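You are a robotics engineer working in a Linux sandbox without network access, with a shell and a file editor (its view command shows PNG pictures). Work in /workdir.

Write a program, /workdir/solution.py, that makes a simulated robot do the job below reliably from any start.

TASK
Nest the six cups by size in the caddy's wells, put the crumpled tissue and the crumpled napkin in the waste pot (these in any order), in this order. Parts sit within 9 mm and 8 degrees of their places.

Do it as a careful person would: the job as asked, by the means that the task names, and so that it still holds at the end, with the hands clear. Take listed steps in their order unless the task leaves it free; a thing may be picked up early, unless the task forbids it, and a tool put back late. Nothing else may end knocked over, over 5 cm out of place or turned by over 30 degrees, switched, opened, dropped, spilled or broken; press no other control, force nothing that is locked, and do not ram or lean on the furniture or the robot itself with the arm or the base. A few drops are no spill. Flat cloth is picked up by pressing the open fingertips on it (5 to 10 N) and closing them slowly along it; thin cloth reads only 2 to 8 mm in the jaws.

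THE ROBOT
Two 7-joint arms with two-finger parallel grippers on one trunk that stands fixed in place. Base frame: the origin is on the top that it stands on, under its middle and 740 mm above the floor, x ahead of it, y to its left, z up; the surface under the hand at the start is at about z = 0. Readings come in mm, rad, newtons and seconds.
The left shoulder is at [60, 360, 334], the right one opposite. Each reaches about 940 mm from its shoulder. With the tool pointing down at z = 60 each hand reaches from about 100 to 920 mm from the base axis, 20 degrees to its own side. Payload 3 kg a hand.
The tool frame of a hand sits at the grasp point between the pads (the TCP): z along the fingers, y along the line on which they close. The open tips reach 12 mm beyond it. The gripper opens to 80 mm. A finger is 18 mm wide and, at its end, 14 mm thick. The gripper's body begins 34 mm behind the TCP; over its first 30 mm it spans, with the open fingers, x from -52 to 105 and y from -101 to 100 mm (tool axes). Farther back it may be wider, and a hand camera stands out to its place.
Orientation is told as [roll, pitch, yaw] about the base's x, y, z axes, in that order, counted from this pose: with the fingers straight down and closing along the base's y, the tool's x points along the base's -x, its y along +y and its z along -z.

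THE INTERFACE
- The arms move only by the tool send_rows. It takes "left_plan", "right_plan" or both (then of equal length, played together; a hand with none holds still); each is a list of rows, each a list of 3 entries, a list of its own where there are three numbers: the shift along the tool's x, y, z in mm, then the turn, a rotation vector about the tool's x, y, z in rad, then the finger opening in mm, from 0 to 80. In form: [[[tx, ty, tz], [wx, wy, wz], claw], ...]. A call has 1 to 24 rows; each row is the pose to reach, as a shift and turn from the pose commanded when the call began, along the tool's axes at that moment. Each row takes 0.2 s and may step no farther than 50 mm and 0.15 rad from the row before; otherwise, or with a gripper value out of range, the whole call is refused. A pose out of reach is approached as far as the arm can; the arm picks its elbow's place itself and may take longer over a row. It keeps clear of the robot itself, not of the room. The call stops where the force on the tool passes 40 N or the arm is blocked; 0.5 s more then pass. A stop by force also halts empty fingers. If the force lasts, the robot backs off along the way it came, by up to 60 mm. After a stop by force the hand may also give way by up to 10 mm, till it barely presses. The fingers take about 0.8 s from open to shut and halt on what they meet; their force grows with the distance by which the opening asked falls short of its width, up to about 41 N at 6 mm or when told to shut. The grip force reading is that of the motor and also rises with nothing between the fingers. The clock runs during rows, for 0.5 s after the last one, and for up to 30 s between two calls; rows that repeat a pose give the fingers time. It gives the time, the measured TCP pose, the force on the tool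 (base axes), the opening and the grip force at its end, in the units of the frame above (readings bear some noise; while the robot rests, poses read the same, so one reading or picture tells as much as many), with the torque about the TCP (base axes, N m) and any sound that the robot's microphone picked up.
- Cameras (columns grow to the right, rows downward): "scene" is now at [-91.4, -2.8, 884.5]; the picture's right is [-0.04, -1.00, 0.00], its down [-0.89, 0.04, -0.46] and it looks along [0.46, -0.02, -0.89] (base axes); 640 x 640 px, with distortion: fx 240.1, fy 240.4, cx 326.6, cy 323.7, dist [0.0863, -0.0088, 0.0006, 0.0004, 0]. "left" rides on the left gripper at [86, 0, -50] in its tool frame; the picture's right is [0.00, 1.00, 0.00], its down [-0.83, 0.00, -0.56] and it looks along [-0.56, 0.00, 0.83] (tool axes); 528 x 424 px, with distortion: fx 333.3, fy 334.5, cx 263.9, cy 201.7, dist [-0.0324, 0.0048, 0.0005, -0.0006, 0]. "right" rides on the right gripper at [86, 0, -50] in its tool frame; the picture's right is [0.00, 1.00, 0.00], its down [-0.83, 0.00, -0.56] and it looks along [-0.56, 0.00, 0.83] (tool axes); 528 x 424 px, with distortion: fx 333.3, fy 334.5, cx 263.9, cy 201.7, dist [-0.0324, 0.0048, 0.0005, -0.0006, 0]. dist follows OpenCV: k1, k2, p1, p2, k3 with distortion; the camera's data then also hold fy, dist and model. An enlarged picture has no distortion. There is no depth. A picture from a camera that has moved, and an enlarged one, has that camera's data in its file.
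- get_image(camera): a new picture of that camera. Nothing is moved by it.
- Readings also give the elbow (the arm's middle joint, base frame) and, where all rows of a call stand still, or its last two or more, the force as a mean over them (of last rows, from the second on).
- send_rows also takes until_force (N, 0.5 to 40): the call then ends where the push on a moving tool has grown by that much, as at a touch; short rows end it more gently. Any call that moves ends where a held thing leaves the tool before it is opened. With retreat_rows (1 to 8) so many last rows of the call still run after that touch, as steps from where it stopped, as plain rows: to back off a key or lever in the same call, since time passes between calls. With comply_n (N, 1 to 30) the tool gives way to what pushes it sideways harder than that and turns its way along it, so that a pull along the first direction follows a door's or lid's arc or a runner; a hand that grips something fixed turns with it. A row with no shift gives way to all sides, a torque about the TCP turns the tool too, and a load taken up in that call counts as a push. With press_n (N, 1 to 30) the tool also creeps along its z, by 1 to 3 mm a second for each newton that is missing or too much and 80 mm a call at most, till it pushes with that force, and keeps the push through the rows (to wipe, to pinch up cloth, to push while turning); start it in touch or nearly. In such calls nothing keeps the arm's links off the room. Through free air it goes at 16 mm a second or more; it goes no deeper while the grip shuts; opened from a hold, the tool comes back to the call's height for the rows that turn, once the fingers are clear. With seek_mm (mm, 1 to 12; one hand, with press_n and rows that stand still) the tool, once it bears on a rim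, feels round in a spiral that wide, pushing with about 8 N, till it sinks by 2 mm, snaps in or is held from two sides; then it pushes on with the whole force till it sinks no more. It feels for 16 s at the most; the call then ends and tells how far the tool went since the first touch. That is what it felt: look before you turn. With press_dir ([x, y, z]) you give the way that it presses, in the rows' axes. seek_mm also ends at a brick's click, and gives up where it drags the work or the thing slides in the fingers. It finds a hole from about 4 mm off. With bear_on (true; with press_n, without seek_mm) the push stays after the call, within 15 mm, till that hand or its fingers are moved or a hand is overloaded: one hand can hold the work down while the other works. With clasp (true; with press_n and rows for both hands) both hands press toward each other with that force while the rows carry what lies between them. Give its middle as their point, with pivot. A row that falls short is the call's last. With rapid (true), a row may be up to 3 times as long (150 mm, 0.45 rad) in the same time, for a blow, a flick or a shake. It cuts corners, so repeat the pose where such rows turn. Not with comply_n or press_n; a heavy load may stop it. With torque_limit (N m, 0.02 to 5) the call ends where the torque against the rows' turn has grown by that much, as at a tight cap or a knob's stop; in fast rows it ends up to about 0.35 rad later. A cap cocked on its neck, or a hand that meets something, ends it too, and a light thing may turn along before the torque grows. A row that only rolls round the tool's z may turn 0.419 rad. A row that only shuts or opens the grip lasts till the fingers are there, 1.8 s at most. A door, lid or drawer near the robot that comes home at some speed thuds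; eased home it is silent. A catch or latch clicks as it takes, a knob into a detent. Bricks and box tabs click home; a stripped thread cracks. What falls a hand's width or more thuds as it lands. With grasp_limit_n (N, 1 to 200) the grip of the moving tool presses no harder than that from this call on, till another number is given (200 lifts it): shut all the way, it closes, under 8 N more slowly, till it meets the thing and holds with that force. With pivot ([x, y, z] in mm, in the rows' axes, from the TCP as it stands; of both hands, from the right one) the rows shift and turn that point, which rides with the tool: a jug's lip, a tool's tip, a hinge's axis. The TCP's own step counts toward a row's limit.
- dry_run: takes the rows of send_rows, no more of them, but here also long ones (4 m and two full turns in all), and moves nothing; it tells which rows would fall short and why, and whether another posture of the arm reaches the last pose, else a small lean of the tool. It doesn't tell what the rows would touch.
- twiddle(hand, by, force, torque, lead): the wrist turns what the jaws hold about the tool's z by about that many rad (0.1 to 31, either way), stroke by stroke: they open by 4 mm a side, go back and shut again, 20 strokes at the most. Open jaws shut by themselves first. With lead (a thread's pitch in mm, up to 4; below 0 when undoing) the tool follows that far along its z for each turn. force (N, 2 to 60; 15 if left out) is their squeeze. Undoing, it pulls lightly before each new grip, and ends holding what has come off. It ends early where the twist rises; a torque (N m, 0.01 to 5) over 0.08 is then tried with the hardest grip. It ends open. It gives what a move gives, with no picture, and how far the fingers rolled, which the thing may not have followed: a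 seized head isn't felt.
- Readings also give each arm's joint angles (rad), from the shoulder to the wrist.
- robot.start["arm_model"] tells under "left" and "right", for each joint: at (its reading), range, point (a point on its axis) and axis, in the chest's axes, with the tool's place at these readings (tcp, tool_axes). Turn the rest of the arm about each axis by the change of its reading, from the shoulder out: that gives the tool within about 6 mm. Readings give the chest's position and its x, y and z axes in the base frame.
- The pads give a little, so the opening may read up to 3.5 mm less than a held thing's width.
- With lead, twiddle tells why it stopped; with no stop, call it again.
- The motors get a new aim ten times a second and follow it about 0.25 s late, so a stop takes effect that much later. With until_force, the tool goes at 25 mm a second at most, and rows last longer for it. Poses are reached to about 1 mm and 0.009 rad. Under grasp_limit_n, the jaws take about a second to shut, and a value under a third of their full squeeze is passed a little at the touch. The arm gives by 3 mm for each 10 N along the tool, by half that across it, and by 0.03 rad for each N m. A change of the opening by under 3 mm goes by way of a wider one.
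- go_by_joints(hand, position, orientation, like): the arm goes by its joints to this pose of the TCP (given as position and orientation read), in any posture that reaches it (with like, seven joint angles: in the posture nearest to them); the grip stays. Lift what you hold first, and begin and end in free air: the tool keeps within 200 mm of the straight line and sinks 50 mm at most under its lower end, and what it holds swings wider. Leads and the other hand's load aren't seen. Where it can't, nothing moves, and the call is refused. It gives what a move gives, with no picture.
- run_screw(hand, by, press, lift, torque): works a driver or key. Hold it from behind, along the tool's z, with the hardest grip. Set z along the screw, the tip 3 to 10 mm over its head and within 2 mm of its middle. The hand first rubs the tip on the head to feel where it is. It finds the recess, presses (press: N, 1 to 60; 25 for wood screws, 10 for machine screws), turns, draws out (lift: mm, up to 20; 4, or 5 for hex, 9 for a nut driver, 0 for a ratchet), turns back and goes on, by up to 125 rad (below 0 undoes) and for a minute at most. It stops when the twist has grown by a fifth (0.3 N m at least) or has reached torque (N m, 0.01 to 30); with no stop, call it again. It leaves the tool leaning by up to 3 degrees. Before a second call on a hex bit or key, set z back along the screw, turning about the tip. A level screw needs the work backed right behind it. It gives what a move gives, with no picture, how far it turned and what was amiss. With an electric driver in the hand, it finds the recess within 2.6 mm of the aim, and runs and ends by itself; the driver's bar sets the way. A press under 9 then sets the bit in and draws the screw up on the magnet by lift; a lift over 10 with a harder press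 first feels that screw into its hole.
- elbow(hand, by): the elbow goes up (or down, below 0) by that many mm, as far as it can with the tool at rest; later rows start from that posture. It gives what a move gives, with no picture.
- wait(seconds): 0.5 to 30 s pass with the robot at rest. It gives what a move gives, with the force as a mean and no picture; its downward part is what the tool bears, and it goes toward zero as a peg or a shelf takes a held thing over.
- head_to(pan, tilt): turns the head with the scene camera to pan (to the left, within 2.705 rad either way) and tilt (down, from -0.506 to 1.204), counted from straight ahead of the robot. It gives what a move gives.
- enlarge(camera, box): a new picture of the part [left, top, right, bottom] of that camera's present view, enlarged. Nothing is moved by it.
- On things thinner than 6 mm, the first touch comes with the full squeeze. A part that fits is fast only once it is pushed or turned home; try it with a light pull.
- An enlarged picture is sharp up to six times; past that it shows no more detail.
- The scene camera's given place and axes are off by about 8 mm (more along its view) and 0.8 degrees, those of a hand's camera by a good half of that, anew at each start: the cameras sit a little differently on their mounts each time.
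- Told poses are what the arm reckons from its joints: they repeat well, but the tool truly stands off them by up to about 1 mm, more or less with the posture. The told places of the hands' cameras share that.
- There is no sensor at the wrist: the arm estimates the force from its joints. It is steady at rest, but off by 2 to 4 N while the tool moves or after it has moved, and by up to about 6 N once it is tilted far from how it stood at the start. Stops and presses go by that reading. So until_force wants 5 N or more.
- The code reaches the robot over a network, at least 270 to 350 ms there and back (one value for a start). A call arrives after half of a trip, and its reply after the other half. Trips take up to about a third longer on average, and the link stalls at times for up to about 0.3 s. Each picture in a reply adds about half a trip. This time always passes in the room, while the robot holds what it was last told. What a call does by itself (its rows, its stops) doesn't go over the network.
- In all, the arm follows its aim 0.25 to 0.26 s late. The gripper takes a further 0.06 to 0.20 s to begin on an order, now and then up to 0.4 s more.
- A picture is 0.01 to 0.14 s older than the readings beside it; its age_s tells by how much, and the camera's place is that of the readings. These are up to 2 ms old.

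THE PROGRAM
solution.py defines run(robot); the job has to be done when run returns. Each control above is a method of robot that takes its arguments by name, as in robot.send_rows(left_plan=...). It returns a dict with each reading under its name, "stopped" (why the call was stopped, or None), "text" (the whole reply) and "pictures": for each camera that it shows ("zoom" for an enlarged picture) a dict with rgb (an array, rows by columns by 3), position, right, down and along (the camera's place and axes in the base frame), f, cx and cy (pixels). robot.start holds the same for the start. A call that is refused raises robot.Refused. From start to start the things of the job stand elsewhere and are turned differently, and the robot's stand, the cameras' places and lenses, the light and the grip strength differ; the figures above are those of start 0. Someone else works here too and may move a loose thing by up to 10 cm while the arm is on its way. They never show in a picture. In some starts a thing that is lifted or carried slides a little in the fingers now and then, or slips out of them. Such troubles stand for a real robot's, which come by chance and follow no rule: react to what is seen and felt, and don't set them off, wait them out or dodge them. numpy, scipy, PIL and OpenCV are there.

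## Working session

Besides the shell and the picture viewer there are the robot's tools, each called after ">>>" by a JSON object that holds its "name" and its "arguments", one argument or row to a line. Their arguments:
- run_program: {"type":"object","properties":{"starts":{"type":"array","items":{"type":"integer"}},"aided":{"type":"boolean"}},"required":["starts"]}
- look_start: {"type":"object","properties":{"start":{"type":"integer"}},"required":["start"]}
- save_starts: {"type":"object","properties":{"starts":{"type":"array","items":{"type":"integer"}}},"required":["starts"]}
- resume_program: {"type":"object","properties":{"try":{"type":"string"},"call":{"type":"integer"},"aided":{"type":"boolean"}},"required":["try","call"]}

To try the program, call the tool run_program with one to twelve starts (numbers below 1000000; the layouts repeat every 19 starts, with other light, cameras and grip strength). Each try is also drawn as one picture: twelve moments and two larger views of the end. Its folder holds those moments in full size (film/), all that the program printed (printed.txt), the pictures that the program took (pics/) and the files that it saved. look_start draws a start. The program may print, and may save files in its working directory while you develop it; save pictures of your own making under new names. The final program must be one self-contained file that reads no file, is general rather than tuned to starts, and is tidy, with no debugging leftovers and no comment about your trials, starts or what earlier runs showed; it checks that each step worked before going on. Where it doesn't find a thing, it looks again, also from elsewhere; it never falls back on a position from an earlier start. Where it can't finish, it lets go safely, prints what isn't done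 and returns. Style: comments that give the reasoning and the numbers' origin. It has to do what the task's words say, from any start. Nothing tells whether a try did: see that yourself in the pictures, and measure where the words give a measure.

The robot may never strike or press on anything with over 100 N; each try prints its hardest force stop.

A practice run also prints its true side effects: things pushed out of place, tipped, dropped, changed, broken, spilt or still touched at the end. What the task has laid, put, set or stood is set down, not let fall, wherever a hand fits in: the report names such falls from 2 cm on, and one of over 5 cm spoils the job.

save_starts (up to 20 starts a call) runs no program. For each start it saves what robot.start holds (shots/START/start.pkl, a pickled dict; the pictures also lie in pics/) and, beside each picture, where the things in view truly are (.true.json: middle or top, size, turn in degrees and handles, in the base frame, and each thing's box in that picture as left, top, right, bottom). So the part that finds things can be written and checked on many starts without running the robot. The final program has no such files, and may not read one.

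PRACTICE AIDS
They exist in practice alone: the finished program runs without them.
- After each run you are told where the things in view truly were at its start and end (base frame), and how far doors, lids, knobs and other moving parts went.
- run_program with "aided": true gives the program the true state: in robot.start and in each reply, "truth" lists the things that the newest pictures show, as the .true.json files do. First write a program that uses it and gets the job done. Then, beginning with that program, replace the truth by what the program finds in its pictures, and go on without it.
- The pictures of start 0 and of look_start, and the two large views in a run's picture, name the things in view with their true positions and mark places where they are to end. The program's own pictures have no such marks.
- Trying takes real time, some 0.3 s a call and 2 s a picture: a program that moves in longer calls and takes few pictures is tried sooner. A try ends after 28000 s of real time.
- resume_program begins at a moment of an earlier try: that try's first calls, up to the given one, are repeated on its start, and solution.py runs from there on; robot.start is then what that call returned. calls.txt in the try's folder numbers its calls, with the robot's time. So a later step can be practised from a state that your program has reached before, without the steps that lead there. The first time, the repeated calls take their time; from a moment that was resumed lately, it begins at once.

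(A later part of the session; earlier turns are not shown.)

```bash
cd /workdir && cat src/d_arm.py src/e_room.py
```

```text
# ---------------------------------------------------------------------------------------------
# Moving the arms
# ---------------------------------------------------------------------------------------------

DOWN = np.diag([-1.0, 1.0, -1.0])   # tool axes at orientation [0, 0, 0]
SIDE = {"left": 1.0, "right": -1.0}
CAMERA_PLACE = np.array([86.0, 0.0, -50.0])   # in the tool frame
CAMERA_SLANT = 0.595   # the hand camera's axis off the tool's z, toward the fingers
WRIST_BACK, WRIST_OFFSET = 207.0, 88.0   # from the arm model: TCP to wrist axis, and its side step
TOUCH = 7.0   # N; the force reading is off by up to 4 N while the tool moves


@dataclass(eq=False)
class Pose:
    """A TCP pose: fingers down, leaned, then turned by yaw (not wrapped, which keeps the wrist's
    winding). The lean turns with the hand, so a held cup stays upright while only yaw changes."""
    at: np.ndarray
    yaw: float
    lean: np.ndarray

    @cached_property
    def axes(self):
        return turn_z(self.yaw) @ Rotation.from_rotvec(self.lean).as_matrix() @ DOWN

    def moved(self, at):
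        return Pose(np.array(at, float), self.yaw, self.lean)

    def at_height(self, z):
        return self.moved(lifted(self.at[:2], z))

    def toward(self, other, share):
        return Pose(self.at + share * (other.at - self.at), self.yaw + share * (other.yaw - self.yaw),
                    self.lean + share * (other.lean - self.lean))

    def to_base(self, points):
        return self.at + points @ self.axes.T

    def to_tool(self, points):
        return (points - self.at) @ self.axes


def pitched(angle):
    """The lean that keeps the jaws' line level; above 0 it raises the camera's side of the hand."""
    return np.array([0.0, angle, 0.0])


class Arm:
    def __init__(self, robot, name):
        self.robot, self.name, self.side = robot, name, SIDE[name]
        self.chest = np.array(robot.start["chest position"])
        self.model = robot.start["arm_model"][name]
        self.shoulder = self.chest + self.model["point"][0]
        self.reply = robot.start
        self.opening = 80.0
        self.aim = self.measured(0.0)
        self.facing = None   # set while it is parked

    def reading(self, what):
        return np.array(self.reply[f"{self.name}_{what}"])

    @property
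    def gap(self):
        return float(self.reading("finger_gap"))

    @property
    def holding(self):
        """Whether something keeps the fingers from the gap that they were told."""
        return abs(self.gap - self.opening) > 1

    @property
    def slipped(self):
        """Whether the last call ended because the held thing got away."""
        return "left the tool" in (self.reply["stopped"] or "")

    def measured(self, near_yaw=None):
        near_yaw = self.aim.yaw if near_yaw is None else near_yaw
        turn = Rotation.from_euler("xyz", self.reading("orientation"))
        _, _, z, w = turn.as_quat()
        yaw = near_yaw + wrap(2 * np.arctan2(z, w) - near_yaw)
        return Pose(self.reading("position"), yaw, Rotation.from_matrix(turn_z(-yaw) @ turn.as_matrix()).as_rotvec())

    def forward(self, joints):
        """The TCP and the tool's axes at these joint angles."""
        turn, shift = np.eye(3), self.chest
        for angle, at, point, axis in zip(joints, self.model["at"], self.model["point"], self.model["axis"]):
            place = turn @ point + shift
            turn = turn @ Rotation.from_rotvec((angle - at) * np.array(axis)).as_matrix()
            shift = place - turn @ point
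        return turn @ self.model["tcp"] + shift, turn @ np.array(self.model["tool_axes"]).T

    def bearing(self, at):
        return float(np.arctan2(at[1] - self.shoulder[1], at[0] - self.shoulder[0]))

    def wound(self, at, yaw):
        """The same yaw, wound into the last joint's range, whose middle is 45 degrees inward."""
        middle = self.bearing(at) - self.side * np.pi / 4
        return middle + wrap(yaw - middle)

    def wrist(self, pose):
        """Where the wrist's joint is when it lies toward the shoulder, as it does in easy postures."""
        axis = pose.axes[:, 2]
        back = pose.at - WRIST_BACK * axis
        inward = np.cross(axis, np.cross(self.shoulder - back, axis))
        return back + WRIST_OFFSET * inward / np.linalg.norm(inward)

    def housing(self, pose):
        """The middles of balls that hold the wrist's housing, which stands out 130 on the arm's inner
        side. The arm may swing it round the tool's axis, and by far the most when it is folded tight."""
        axis, wrist = pose.axes[:, 2], self.wrist(pose)
        back = pose.at - WRIST_BACK * axis
        inner = np.cross(wrist - back, axis) * self.side * 80 / WRIST_OFFSET
        swing = np.interp(np.linalg.norm(wrist - self.shoulder), (280, 400), (1.1, 0.6))
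        turns = Rotation.from_rotvec(np.linspace(-swing, swing, 7)[:, None] * axis)
        return back + np.vstack([turns.apply(wrist - back), turns.apply(wrist - back + inner)])

    def strain(self, pose):
        """A rough cost of a pose for this arm, infinite where it is plainly out of reach.
        It only ranks candidates; dry_run has the last word."""
        wrist = self.wrist(pose)
        span = np.linalg.norm(wrist - self.shoulder)
        twist = abs(pose.yaw - self.bearing(pose.at) + self.side * np.pi / 4)
        # The elbow's range lets shoulder and wrist be 213 to 719 apart, and the arm gains some 25 more
        # at the near end by swinging the wrist aside. The last joint turns 2.86 either way.
        if not 175 < span < 712 or twist > 2.75:
            return np.inf
        # Unless the hand leans outward, that swing may bring the wrist's housing up against the arm's own foot.
        jams = span < 213 and self.side * (self.bearing(wrist) - self.bearing(pose.at)) < 0.02
        return (max(0, 290 - span) / 25 + max(0, 195 - span) / 3 + 2 * jams
                + max(0, span - 640) / 25 + max(0, twist - 1.6) ** 2)

    def rows(self, poses):
        rows, turn = [], np.zeros(3)
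        for pose in poses:
            short = Rotation.from_matrix(self.aim.axes.T @ pose.axes).as_rotvec()
            # Past half a turn, the same pose has to be told the long way round to follow on smoothly.
            long = short * (1 - 2 * np.pi / max(np.linalg.norm(short), 1e-9))
            turn = min(short, long, key=lambda way: np.linalg.norm(way - turn))
            rows.append([self.aim.to_tool(pose.at).tolist(), turn.tolist(), self.opening])
        return rows

    def between(self, start, goal, share):
        """A pose on the straight way, pushed outward where that would cut in toward the shoulder."""
        pose = start.toward(goal, share)
        least = min(330.0, apart(start.at, self.shoulder), apart(goal.at, self.shoulder))
        pose.at[:2] += (pose.at - self.shoulder)[:2] * max(0.0, least / apart(pose.at, self.shoulder) - 1)
        return pose

    def first_miss(self, *goals):
        """The index of the first of these poses that the arm can't follow from where it is, else None."""
        poses, owners, last = [], [], self.aim
        for index, goal in enumerate(goals):
            count = 1 + int(max(apart(goal.at, last.at) / 200, abs(goal.yaw - last.yaw) / 1.4))
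            poses += [self.between(last, goal, (i + 1) / count) for i in range(count)]
            owners += [index] * count
            last = goal
        try:
            text = self.robot.dry_run(**{f"{self.name}_plan": self.rows(poses)})["text"]
        except self.robot.Refused as why:
            LOG('dry refused %s' % why)  #DEV
            return len(goals) - 1
        if "fall short" in text: LOG('dry %s of %d: %s' % (self.name, len(poses), text[:230]), 2)  #DEV
        short = re.search(r"fall short\D*(\d+)", text)
        return owners[int(short[1]) - 1] if short else None

    def send(self, poses, **options):
        """Play one call's rows. True if the tool got to the last of them."""
        self.facing = None
        try:
            self.reply = self.robot.send_rows(**{f"{self.name}_plan": self.rows(poses)}, **options)
        except self.robot.Refused as refusal:
            raise Setback(f"a move of the {self.name} arm was refused ({refusal})")
        goal, now = poses[-1], self.measured(poses[-1].yaw)
        arrived = (not self.reply["stopped"] and np.linalg.norm(now.at - goal.at) < 6
                   and abs(now.yaw - goal.yaw) + np.linalg.norm(now.lean - goal.lean) < 0.06)
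        CHECK_SWING(self, now)  #DEV
        if not arrived: LOG('short %s goal %s now %s: %s' % (self.name, goal.at.round(1), now.at.round(1), self.reply["stopped"]))  #DEV
        # Rows count from the commanded pose, which is not reported. After a stop it is the measured
        # one; otherwise half of the difference is taken over, so that no offset can build up.
        self.aim = goal.toward(now, 0.5) if arrived else self.measured((self.aim.yaw + goal.yaw) / 2)
        return arrived

    def attempt(self, goal, step=45.0, **options):
        """Move to a pose, easing in and out. True if it got there without a stop."""
        start = self.aim
        turn = abs(goal.yaw - start.yaw) + np.linalg.norm(goal.lean - start.lean)
        way = np.array([self.between(start, goal, share).at for share in np.linspace(0, 1, 21)])
        length = 20 * np.linalg.norm(np.diff(way, axis=0), axis=1).max()
        count = int(max(length, turn / 0.003) / step) + 1   # a row may go 50 mm and 0.15 rad
        calls = math.ceil(count / 22)   # a call takes 24 rows, two of them for easing
        paces = [0.4] + [1.0] * math.ceil(count / calls) + [0.4] if count > 1 else [1.0]
        shares = np.cumsum(paces * calls).reshape(calls, -1) / (calls * sum(paces))
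        return all(self.send([self.between(start, goal, share) for share in part], **options) for part in shares)

    def go(self, goal, step=45.0, **options):
        if not self.attempt(goal, step, **options):
            raise Setback(f"the {self.name} arm stopped short ({self.reply['stopped'] or 'out of reach'})")

    def rise(self, z):
        if self.aim.at[2] < z - 1:
            self.attempt(self.aim.at_height(z), step=30.0)

    def carry(self, goal, step=35.0):
        self.go(goal, step)
        if not self.holding:
            raise Setback(f"the {self.name} hand has lost what it held")

    def lower(self, goal):
        """Move over a pose, then down to it, stopping at a touch. Returns how far it stopped short."""
        self.go(goal.at_height(self.aim.at[2]), step=25.0)
        self.attempt(goal, step=20.0, until_force=TOUCH)
        return self.measured().at[2] - goal.at[2]

    def press(self, force):
        """Push straight down for 2 s from where the tool touches. Then take the load off, or the arm,
        which gives by 0.3 mm a newton, would spring down once the fingers let go."""
        self.send([self.aim] * 10, press_n=force, press_dir=self.aim.to_tool(self.aim.at - UP).tolist())
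        rest = self.measured()
        LOG('under load z %.1f force %s' % (rest.at[2], self.reading("force")))  #DEV
        self.aim = rest.at_height(rest.at[2] - 0.3 * self.reading("force")[2])
        self.attempt(rest)

    def fingers(self, opening, **options):
        self.opening = float(np.clip(opening, 0, 80))
        aim = self.aim
        if self.send([aim], **options):
            self.aim = aim

    def park(self, facing=None):
        """Stand the upper arm upright, with the hand high and swung outward: clear of the head
        camera's view and of the other arm. Joints 1 and 3 then share an axis, so the shoulder's
        wide housing can be turned to show its slim side toward the heading `facing`."""
        outward = self.side * 0.55
        facing = outward if facing is None else float(np.clip(facing, -1.5, 1.5))
        if self.facing is not None and abs(facing - self.facing) < 0.15:
            return
        # The last joint differs with the facing, as a move to the very same pose is skipped.
        joints = [-self.side * facing, 0.0, -self.side * (outward - facing), 1.55, 0.0, 1.59, 0.5 * facing]
        at, axes = self.forward(joints)
        if self.facing is None:
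            # Most of the way goes in a straight line: by joints the hand would swing out as far as the wall.
            self.rise(250.0)   # the large stack is 196 high
            self.attempt(Pose(at - 60 * UP, outward, pitched(0.0)))
        with suppress(self.robot.Refused):
            self.reply = self.robot.go_by_joints(
                hand=self.name, position=at.tolist(), like=joints,
                orientation=Rotation.from_matrix(axes @ DOWN).as_euler("xyz").tolist())
            self.aim = self.measured(outward)
        if apart(self.aim.at, at) > 20: LOG('park failed %s' % self.name)  #DEV
        self.facing = facing if apart(self.aim.at, at) < 20 else None

    def viewpoint(self, target, yaw, slant, height):
        """The pose at that height from which the hand camera sees target, slant off the vertical."""
        pose = Pose(np.zeros(3), self.wound(target, yaw), pitched(CAMERA_SLANT - slant))
        camera = pose.to_base(CAMERA_PLACE)
        reach = (height + camera[2]) * np.tan(slant - 0.06)   # a little farther from the fingers
        return pose.moved(lifted(target - camera[:2] - reach * unit(yaw), height))

    def hide_fingers(self, view):
        """Leave them out of a picture, with a margin: 21 wide, 15 thick at the tip and 27 at the hand's body."""
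        for side in (-1, 1):
            view.hide(self.measured().to_base(np.array([[x, side * (self.gap / 2 + y), z] for x in (-13, 13)
                                                        for y, z in ((-2, 15), (17, 15), (-2, -34), (32, -34))])))
        return view


# ---------------------------------------------------------------------------------------------
# What stands where, and the room that it leaves for a hand
# ---------------------------------------------------------------------------------------------


def block(xs, ys, zs):
    """Points that fill a box, at most 15 mm apart."""
    sides = [np.linspace(a, b, int((b - a) / 15) + 2) for a, b in (xs, ys, zs)]
    return np.stack(np.meshgrid(*sides), -1).reshape(-1, 3)


def column_distance(points, columns):
    """From each point to the nearest of some upright cylinders (x, y, radius, top), below 0 inside."""
    x, y, radius, top = np.array(columns, float).T
    beside, above = np.hypot(points[:, :1] - x, points[:, 1:2] - y) - radius, points[:, 2:] - top
    return (np.hypot(np.maximum(beside, 0), np.maximum(above, 0)) + np.minimum(np.maximum(beside, above), 0)).min(1)


# The hand without its fingers, in the tool frame: as told, and measured where nothing was told.
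HAND = np.concatenate([
    block((-31, 31), (-103, 103), (-110, -33)),   # the gripper's body
    block((-55, -40), (-18, 18), (-86, -44)),   # the box on its back
    block((40, 113), (-17, 17), (-89, -47)),   # the camera on its stalk
    lifted(95 * around(24), -112.0),   # the arm's last link, whichever way its bulge points
    lifted(60 * around(12), -200.0)])
HOUSING_RADIUS = 58.0
OPEN_FINGERS = np.array([[x, side * (WAD.free / 2 + y), z] for side in (-1, 1) for x in (-10, 10)
                         for y, z in ((0, 12), (15, 12), (15, -6), (27, -24))])


class Room:
    def __init__(self, arms):
        self.arms = arms
        # As columns: the camera's post with its clamp, and each arm's plate and upright links.
        self.own = [(0, 0, 30, 900), (0, 0, 55, 80), (55, 0, 40, 40)] + [
            (*arm.shoulder[:2], radius, top) for arm in arms for radius, top in ((105, 30), (80, 150), (65, 650))]
        self.caddy = None
        self.loose = []   # the things on the table
        self.done = dict.fromkeys(ORDER, 0)   # how many are in the caddy

    def things(self, kind):
        return [thing for thing in self.loose if thing.kind is kind]

    def missing(self, kind):
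        return kind.count - self.done[kind] - len(self.things(kind))

    def seat(self, size):
        """The height of the next cup's foot."""
        return BOARD_TOP + self.done[size] * size.pitch

    def mouth(self, size):
        """The radius and height of the ring that the next cup enters: the well's or the top cup's."""
        if self.done[size]:
            return size.radius, self.seat(size) - size.pitch + size.height
        return size.well_radius, size.well_height

    def columns(self, skip=None):
        """The loose things and the two stacks."""
        found = [(*thing.at, thing.kind.radius + 2, thing.kind.height + 2) for thing in self.loose if thing is not skip]
        for size in (SMALL, LARGE):
            radius, top = self.mouth(size)
            found.append((*self.caddy.place(size.well_u), radius + 2, top + 2))
        return found

    def tallest(self):
        return max(top for *_, top in self.columns() + [(POT_TOP,)])

    def distance(self, points, skip=None):
        """From each point to the nearest thing or the wall."""
        local = lifted(self.caddy.local(points[:, :2]), points[:, 2])
        # The wall is at least 730 ahead, and well behind the farthest thing.
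        wall = max([720.0] + [thing.at[0] + 115 for thing in self.loose])
        return np.min([column_distance(points, self.columns(skip)), wall - points[:, 0],
                       box_distance(local, (*BOARD, BOARD_TOP)),
                       box_distance(local - [POT_U, 0, 0], (*POT, POT_TOP))], axis=0)

    def clearance(self, arm, pose, skip=None, shape=HAND):
        """Everything stands on the table, so what is clear at a pose is clear straight above it too."""
        points = pose.to_base(shape)
        gaps = self.distance(np.vstack([points, arm.housing(pose)]), skip)
        return min(gaps[:len(points)].min(), gaps[len(points):].min() - HOUSING_RADIUS, points[:len(HAND), 2].min())

    def cost(self, arm, pose, travel, skip=None, shape=HAND):
        """How awkward it is to come down to a pose from the travel height; infinite under 6 mm of room."""
        strain = max(arm.strain(pose), arm.strain(pose.at_height(travel)))
        room = self.clearance(arm, pose, skip, shape) if strain < np.inf else 0
        if room < 6:
            return np.inf
        # The arm keeps clear of the robot by itself, but near it a refusal is likely: it holds the
        # wrist and the last link about 210 off the other arm's upright axis.
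        own = column_distance(np.vstack([pose.to_base(HAND), arm.wrist(pose)]), self.own)
        own = min(own[:-1].min(), own[-1] - 75)
        across = min(apart(point, other.shoulder) for other in self.arms if other is not arm
                     for point in (arm.wrist(pose), pose.at - 112 * pose.axes[:, 2]))
        leaning = 6 * pose.lean @ pose.lean - 5 * min(0, pose.lean[1]) + 30 * max(0, pose.lean[1] - 0.55)
        return strain + leaning + (max(0, 30 - room) / 9) ** 2 + max(0, 30 - own) / 8 + (max(0, 255 - across) / 14) ** 2

    def in_sight(self, view, thing):
        """Whether the picture has to show a thing that is there: framed, and with nothing in the way."""
        top = lifted(thing.at + thing.kind.radius * around(8), thing.kind.height)
        rays = top + np.linspace(0.02, 0.9, 40)[:, None, None] * (view.position - top)
        rays = rays[rays[..., 0] > 60]   # the head camera looks past its own post
        return (view.shown(top) == 1 and (self.distance(rays, thing) > 0).all()
                and (column_distance(rays, self.own) > 0).all()
                and all((np.linalg.norm(rays - arm.shoulder, axis=1) > 175).all() for arm in self.arms))

    def note(self, view, kind, seen):
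        """Take over what a picture shows of a kind, and keep what it couldn't have shown.
        From afar the tissue is easily missed, so a wad is kept in any case."""
        unseen = [old for old in self.things(kind) if all(apart(old.at, new.at) > 30 for new in seen)
                  and (kind is WAD or not self.in_sight(view, old))]
        wanted = kind.count - self.done[kind]
        if len(seen) + len(unseen) > wanted:   # one has been moved: most likely the nearest
            unseen.sort(key=lambda old: -min((apart(old.at, new.at) for new in seen), default=0))
        self.loose = [thing for thing in self.loose if thing.kind is not kind] + (seen + unseen)[:wanted]

    def take_stock(self, view, low, high):
        """Find the loose things in a picture, the tall ones first, as they hide what is behind them.
        Returns the cups' rims. What was found is left out of the picture from then on."""
        view.hide(self.caddy.corners(0, np.add(BOARD, 4), 0, BOARD_TOP))
        view.hide(self.caddy.corners(POT_U, np.add(POT, 4), 0, POT_TOP + 2))
        for size in (SMALL, LARGE):
            (radius, top), well = self.mouth(size), self.caddy.place(size.well_u)
            view.hide(cone(lifted(well, BOARD_TOP), size.well_radius + 4, lifted(well, top + 2), radius + 6))
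        rims = []
        for size in (LARGE, SMALL):
            found = find_rings(view, size.radius, size.height, low, high)
            self.note(view, size, [Thing(size, ring.at) for ring in found])
            rims += found
            for cup in self.things(size):
                view.hide(cone(lifted(cup.at, 0), size.foot + 4, lifted(cup.at, size.height + 1), size.radius + 4))
        # The seams on the robot's shoulders and the bolts on its plates look creased too.
        for arm in self.arms:
            view.hide(cone(arm.shoulder - 60 * UP, 80.0, arm.shoulder + 60 * UP, 80.0))
        self.note(view, WAD, [wad for wad in find_wads(view, low, high)
                              if all(apart(wad.at, column) > column[2] + 15 for column in self.own)])
        return rims

    def free_spots(self, thing):
        """Places where a thing could stand with room for a hand, the nearest to the table's middle first."""
        spots = grid([280, -400], [601, 401], 40.0).reshape(-1, 2)
        rooms = np.minimum(self.distance(lifted(spots, 5.0), thing), column_distance(lifted(spots, 5.0), self.own))
        spots = [spot for spot in spots[rooms > thing.kind.radius + 45] if apart(spot, thing.at) > 100
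                 and all(apart(spot, other.at) > 150 for other in self.loose if other is not thing)]
        return sorted(spots, key=lambda spot: apart(spot, MIDDLE))
```

```bash
cd /workdir && cat -n src/f_job.py | sed -n 1,300p
```

```text
     1	
     2	# ---------------------------------------------------------------------------------------------
     3	# The job
     4	# ---------------------------------------------------------------------------------------------
     5	
     6	YAWS = np.arange(24) * np.pi / 12
     7	# Leaning the camera's side down by more than 0.2 would show it a held cup's rim edge on.
     8	CUP_LEANS = np.array([pitched(angle) for angle in (0.0, 0.15, 0.3, -0.18)])
     9	STEEP_LEANS = np.array([pitched(angle) for angle in (0.43, 0.55, 0.65)])   # too poor a hold and view for nesting
    10	WAD_LEANS = np.array([pitched(angle) for angle in (0.0, 0.15, 0.3, 0.45, 0.6, -0.15, -0.3, -0.45)])
    11	POT_LEANS = np.array([[roll, pitch, 0] for roll in (0.0, 0.12, -0.12) for pitch in (0.0, 0.1, 0.2, 0.3, 0.4)])
    12	SPREAD = 3.5   # the gap asked beyond the touch: presses with about 20 N and leaves the cup round
    13	WAD_GRIP_N = 15.0   # holds a wad without flattening it
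    14	SEATING_N = 30.0   # brings a large cup that sticks to within 2 mm of its seat
    15	DRY_RUNS = 24   # for one plan
    16	ROUNDS, PATIENCE = 40, 7   # rounds in all, and failed ones in a row, before giving up
    17	
    18	
    19	@dataclass
    20	class Plan:
    21	    cost: float
    22	    arm: Arm
    23	    thing: Thing
    24	    pick: Pose
    25	    place: Pose
    26	    travel: float   # the TCP's height on the way
    27	    spot: np.ndarray   # where on the table the thing is to go; None for the caddy
    28	
    29	
    30	@dataclass
    31	class Hold:
    32	    """How a cup hangs on the fingers."""
    33	    size: CupSize
    34	    hang: float   # from the TCP down to its foot
    35	    rim: float   # from its foot up to where the camera sees its rim, up to 4 mm off; None if unseen
    36	
    37	
    38	class Job:
    39	    def __init__(self, robot):
    40	        self.robot = robot
    41	        self.arms = [Arm(robot, name) for name in SIDE]
    42	        self.room = Room(self.arms)
    43	        self.mounts = {camera: np.zeros(6) for camera in ("scene", *SIDE)}
    44	        self.setbacks = dict.fromkeys(self.arms, 0)
    45	        self.doubt = False   # whether the stacks have to be counted afresh
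    46	
    47	    # ----- Looking -----
    48	
    49	    def head_view(self):
    50	        """The table in two enlargements; the plain picture has only 4 mm a pixel there."""
    51	        whole = View("scene", self.robot.start["pictures"]["scene"])
    52	        corners = whole.project(np.array(list(product(*zip(*TABLE), (0, 100)))))
    53	        (left, top), (right, bottom) = corners.min(0), corners.max(0)
    54	        side = (right - left) / 2 + 4   # two squares that overlap a little
    55	        y = int((top + bottom - side) / 2)
    56	        tiles = [self.robot.enlarge(camera="scene", box=[x, y, x + int(side), y + int(side)])
    57	                 for x in (int(left), int(right - side))]
    58	        return View("scene", joined(*(tile["pictures"]["zoom"] for tile in tiles))).mounted(self.mounts["scene"])
    59	
    60	    def picture(self, arm):
    61	        picture = self.robot.get_image(camera=arm.name)["pictures"][arm.name]
    62	        return View(arm.name, picture).mounted(self.mounts[arm.name])
    63	
    64	    def hand_view(self, arm):
    65	        return arm.hide_fingers(self.picture(arm))
    66	
    67	    def look_from(self, arm, target, yaw, slant, height):
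    68	        """A picture of target from about that direction; None if the arm can't get there."""
    69	        for other in self.arms:
    70	            if other is not arm:
    71	                other.park()
    72	        arm.rise(self.room.tallest() + 50)
    73	        height = max(height, self.room.tallest() + 55)
    74	        for turn in (0.0, 0.45, -0.45, 0.9, -0.9):
    75	            pose = arm.viewpoint(target, yaw + turn, slant, height)
    76	            if arm.strain(pose) < 4 and self.room.clearance(arm, pose) > 30 and arm.first_miss(pose) is None:
    77	                arm.opening = 80.0
    78	                arm.go(pose)
    79	                return self.hand_view(arm)
    80	
    81	    def search_views(self, arm, height):
    82	        """Pictures from above of this arm's half of the table, first of what its shoulder hides."""
    83	        for x, y, turn in ((250, 380, -1.6), (520, 300, -0.6), (220, 130, 0.0), (560, 30, 0.0), (300, 450, 1.2)):
    84	            target = np.array([x, arm.side * y], float)
    85	            view = self.look_from(arm, target, arm.bearing(target) + arm.side * turn, 0.25, height)
    86	            if view:
    87	                yield view
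    88	
    89	    def find_caddy(self):
    90	        """Park the arms and find the caddy; returns the picture that shows it."""
    91	        for _ in range(2):
    92	            for arm in self.arms:
    93	                arm.park()
    94	            view = self.head_view()
    95	            caddy = find_caddy(view, *TABLE)
    96	            if caddy:
    97	                self.room.caddy = caddy
    98	                return view
    99	        raise Setback("the caddy is not to be seen")
   100	
   101	    def well_rings(self, view, caddy):
   102	        rings = [trace_ring(view, caddy.place(size.well_u), size.well_radius, size.well_height, 6.0, 0.5)
   103	                 for size in (SMALL, LARGE)]
   104	        return [ring for ring in rings if ring]
   105	
   106	    def calibrate(self):
   107	        """Correct the three cameras' mounts: a foot has only 5 mm of play in its well. Each hand looks
   108	        at the wells from three sides, heights and slants, and at the cups on its half of the table."""
   109	        room = self.room
   110	        view = self.find_caddy()
   111	        rings = self.well_rings(view, room.caddy) + room.take_stock(view, *TABLE)
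   112	        for arm in self.arms:
   113	            for turn, slant, height in ((-1.7, 0.15, 230.0), (-0.5, 0.5, 225.0), (0.9, 0.25, 300.0)):
   114	                at = room.caddy.at
   115	                view = self.look_from(arm, at, arm.bearing(at) + arm.side * turn, slant, height)
   116	                caddy = view and find_caddy(view, at - 120, at + 120)
   117	                if caddy:
   118	                    room.caddy = caddy
   119	                    rings += self.well_rings(view, caddy) + room.take_stock(view, *TABLE)
   120	            for view in islice(self.search_views(arm, 360.0), 2):
   121	                rings += room.take_stock(view, *TABLE)
   122	        self.mounts, misfit = fit_mounts(rings)
   123	        LOG('calibrated %d rings misfit %.2f %s' % (len(rings), misfit, [(c, sum(r.view.camera == c for r in rings)) for c in self.mounts]))  #DEV
   124	        _pk.dump(self.mounts, open('mounts.pkl', 'wb'))  #DEV
   125	        if misfit > 1.5 or any(sum(ring.view.camera == camera for ring in rings) < 4 for camera in self.mounts):
   126	            raise Setback("the cameras don't agree yet")
   127	
   128	    def recount(self):
   129	        """Count both stacks afresh from above: a cup that is missed may have dropped into its place."""
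   130	        room = self.room
   131	        for size in (SMALL, LARGE):
   132	            well = room.caddy.place(size.well_u)
   133	            for arm in sorted(self.arms, key=lambda arm: abs(apart(well, arm.shoulder) - 450)):
   134	                view = self.look_from(arm, well, arm.bearing(well), 0.15, room.mouth(size)[1] + 100)
   135	                count = count_stack(view, size, well) if view else 0
   136	                LOG('recount %s %d' % (size.name, count))  #DEV
   137	                if count or (view and not room.done[size]):
   138	                    room.done[size] = count
   139	                    break
   140	            else:
   141	                raise Setback(f"the stack of {size.name}s is not to be seen")
   142	        self.doubt = False
   143	
   144	    def survey(self, kinds):
   145	        """Bring the places up to date. What the head camera misses of these kinds, the hands search for."""
   146	        room = self.room
   147	        room.take_stock(self.find_caddy(), *TABLE)
   148	        if self.doubt:
   149	            self.recount()
   150	            room.take_stock(self.find_caddy(), *TABLE)
   151	        views = chain.from_iterable(self.search_views(arm, height) for height in (360.0, 260.0) for arm in self.arms)
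   152	        while any(room.missing(kind) for kind in kinds):
   153	            view = next(views, None)
   154	            if view is None:
   155	                self.doubt = True
   156	                break
   157	            LOG('searching')  #DEV
   158	            room.take_stock(view, *TABLE)
   159	        for arm in self.arms:
   160	            arm.park()
   161	        CHECK_ROOM(self.room)  #DEV
   162	
   163	    # ----- Planning -----
   164	
   165	    def travel_height(self, kind):
   166	        """High enough for what hangs under the hand to pass 22 mm over everything."""
   167	        return max(250.0, self.room.tallest() + kind.height + 22)
   168	
   169	    def rated(self, arm, at, yaws, leans, travel, **how):
   170	        """The usable poses at a place, each with its cost."""
   171	        poses = [Pose(at, arm.wound(at, yaw), lean) for yaw in yaws for lean in leans]
   172	        costs = [self.room.cost(arm, pose, travel, **how) for pose in poses]
   173	        return {pose: cost for pose, cost in zip(poses, costs) if cost < np.inf}
   174	
   175	    def picks(self, arm, thing, leans, travel):
   176	        """The usable poses for taking hold of a thing."""
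   177	        kind = thing.kind
   178	        if kind is not WAD:
   179	            return self.rated(arm, lifted(thing.at, kind.height - kind.depth), YAWS, leans, travel, skip=thing)
   180	        picks, shape = {}, np.vstack([HAND, OPEN_FINGERS])
   181	        for lean in leans:
   182	            # The deeper the grip, the farther a wad can slide in it. So the fingertips, which reach
   183	            # 12 beyond the TCP and are 18 wide, come down to 2.5 over the table.
   184	            at = lifted(thing.at, 2.5 + 12 * np.cos(lean[1]) + 9 * np.sin(abs(lean[1])))
   185	            picks |= self.rated(arm, at, YAWS, [lean], travel, skip=thing, shape=shape)
   186	        # The narrower the grip, the deeper the fingers can go into the pot.
   187	        return {pose: cost + (thing.width(pose.yaw + np.pi / 2) - 35) / 4 for pose, cost in picks.items()}
   188	
   189	    def pot_places(self, arm, travel):
   190	        """The jaws only fit along the pot's long side, and the stacks beside it want the hand leaned
   191	        away. The first wad goes to the far wall, the second beside it, onto its shoulder."""
   192	        u, lowest = ((10.0, 48.0), (-8.0, 57.0))[self.room.done[WAD]]
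   193	        at, yaw, places = self.room.caddy.place(POT_U + u), self.room.caddy.yaw, {}
   194	        for z, turn in product((lowest, lowest + 5, 70.0), (0, 1)):
   195	            rated = self.rated(arm, lifted(at, z), [yaw + turn * np.pi], (-1) ** turn * POT_LEANS, travel)
   196	            places |= {pose: cost + (z - lowest) / 2.5 + 15 * abs(pose.lean[0]) for pose, cost in rated.items()}
   197	        return places
   198	
   199	    def places(self, arm, thing, leans, travel, spot=None):
   200	        """The usable poses for setting a thing down on a spot of the table, else in the caddy."""
   201	        room, kind = self.room, thing.kind
   202	        if spot is not None:
   203	            return self.picks(arm, replace(thing, at=spot), leans, travel)
   204	        if kind is WAD:
   205	            return self.pot_places(arm, travel)
   206	        at = lifted(room.caddy.place(kind.well_u), room.seat(kind) + kind.height - kind.depth)
   207	        return self.rated(arm, at, YAWS, leans, travel, skip=thing)
   208	
   209	    def plan(self, things, arms, spot=None):
   210	        """The easiest way to move one of these things that an arm can really follow, or None.
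   211	        A cup has to keep its lean from pick to place."""
   212	        options = []
   213	        for arm, thing in product(arms, things):
   214	            travel = self.travel_height(thing.kind)
   215	            cup_leans = CUP_LEANS if spot is None else np.vstack([CUP_LEANS, STEEP_LEANS])
   216	            for leans in [WAD_LEANS] if thing.kind is WAD else cup_leans[:, None]:
   217	                picks = self.picks(arm, thing, leans, travel)
   218	                options.append((arm, thing, travel, picks, picks and self.places(arm, thing, leans, travel, spot)))
   219	        return self.choose(options, spot)
   220	
   221	    def first_miss(self, plan):
   222	        """Park the other arm, and dry-run a plan: the pick or place that the arm can't follow, else None."""
   223	        arm, (idle,) = plan.arm, set(self.arms) - {plan.arm}
   224	        nearest = min(plan.pick.at, plan.place.at, key=lambda at: apart(at, idle.shoulder))
   225	        idle.park(idle.bearing(nearest) if apart(nearest, idle.shoulder) < 300 else None)
   226	        # The other arm halts a real move some 10 mm sooner than a dry run, so poses are tried nearer to it.
   227	        # A plan from the parked pose needs 5 mm more, to leave room for mending it on the way.
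   228	        margin = 15.0 if arm.facing is None else 20.0
   229	        pick, place = (pose.moved(pose.at - lifted(margin * unit(idle.bearing(pose.at)), 0.0))
   230	                       if apart(pose.at, idle.shoulder) < 400 else pose for pose in (plan.pick, plan.place))
   231	        over_pick, over_place = pick.at_height(plan.travel), place.at_height(plan.travel)
   232	        miss = arm.first_miss(over_pick, pick, over_pick, over_place, place)
   233	        return None if miss is None else plan.pick if miss < 3 else plan.place
   234	
   235	    def choose(self, options, spot):
   236	        """Try the best pairs of pick and place in dry runs. A refused pose also counts against that
   237	        arm's other poses there, most against the like ones, so that unlike ways get their turn."""
   238	        for _ in range(DRY_RUNS):
   239	            plans = [Plan(picks[pick] + places[place] + 0.1 * abs(pick.yaw - place.yaw) + self.setbacks[arm]
   240	                          + apart(pick.at, arm.shoulder) / 1000, arm, thing, pick, place, travel, spot)
   241	                     for arm, thing, travel, picks, places in options
   242	                     for pick, place in product(sorted(picks, key=picks.get)[:8], sorted(places, key=places.get)[:8])]
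   243	            if not plans:
   244	                return None
   245	            plan = min(plans, key=lambda plan: plan.cost)
   246	            refused = self.first_miss(plan)
   247	            if refused is None:
   248	                LOG('plan %s %s at %s cost %.1f pick yaw %.2f lean %.2f room %.0f place yaw %.2f lean %s z %.0f room %.0f refusals %d spot %s' % (plan.arm.name, plan.thing.kind.name, plan.thing.at.round(), plan.cost, plan.pick.yaw, plan.pick.lean[1], self.room.clearance(plan.arm, plan.pick, plan.thing), plan.place.yaw, plan.place.lean[:2].round(2), plan.place.at[2], self.room.clearance(plan.arm, plan.place, plan.thing), _, spot))  #DEV
   249	                return plan
   250	            for poses in (poses for option in options if option[0] is plan.arm for poses in option[3:]):
   251	                poses.pop(refused, None)
   252	                for pose in poses:
   253	                    unlike = np.append((pose.lean - refused.lean) / 0.1, pose.yaw - refused.yaw)
   254	                    poses[pose] += (0.8 + 3 * np.exp(-unlike @ unlike)) * (apart(pose.at, refused.at) < 25)
   255	
   256	    def onward(self, plan, spot):
   257	        """With the thing in hand: rise, and mend the plan to end on a spot of the table, else in the caddy."""
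   258	        arm = plan.arm
   259	        arm.rise(plan.travel)
   260	        leans = WAD_LEANS if plan.thing.kind is WAD else [plan.pick.lean]
   261	        places = self.places(arm, plan.thing, leans, plan.travel, spot)
   262	        onward = self.choose([(arm, plan.thing, plan.travel, {arm.aim: 0.0}, places)], spot)
   263	        if onward is None:
   264	            raise Setback(f"the {arm.name} arm has no clear way to set the {plan.thing.kind.name} down")
   265	        return replace(plan, place=onward.place, spot=spot)
   266	
   267	    def make_way(self, things):
   268	        """A plan that makes one of these things easier to take to the caddy, or None: set aside a large
   269	        cup that crowds it or its well, or else set the thing itself down where both arms reach it."""
   270	        for thing in things:
   271	            ends = [thing.at, self.room.caddy.place(SMALL.well_u)]
   272	            crowding = [cup for cup in self.room.things(LARGE)
   273	                        if thing.kind is SMALL and min(apart(cup.at, end) for end in ends) < 160]
   274	            for mover in crowding + [thing] * (apart(thing.at, MIDDLE) > 130):
   275	                for spot in self.room.free_spots(mover)[:6:2]:
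   276	                    plan = self.plan([mover], self.arms, spot)
   277	                    if plan:
   278	                        return plan
   279	
   280	    # ----- Taking hold -----
   281	
   282	    def confirm(self, arm, thing, neighbours=False):
   283	        """Look for a thing where it was. Someone may have moved it, or a neighbour, meanwhile."""
   284	        view, room = self.hand_view(arm), self.room
   285	        room.loose.remove(thing)
   286	        again = find_again(view, thing)
   287	        if neighbours:
   288	            room.take_stock(view, thing.at - 160, thing.at + 160)
   289	        for new in room.things(thing.kind):
   290	            if apart(new.at, thing.at) < 20:
   291	                CHECK_THING(new)  #DEV
   292	                return new
   293	        if again is None:
   294	            raise Setback(f"the {thing.kind.name} is no longer where it was")
   295	        room.loose.append(again)
   296	        CHECK_THING(again)  #DEV
   297	        return again
   298	
   299	    def approach(self, plan):
   300	        """Come over a thing with open fingers, and look at it and its neighbours. Returns the mended plan."""
```

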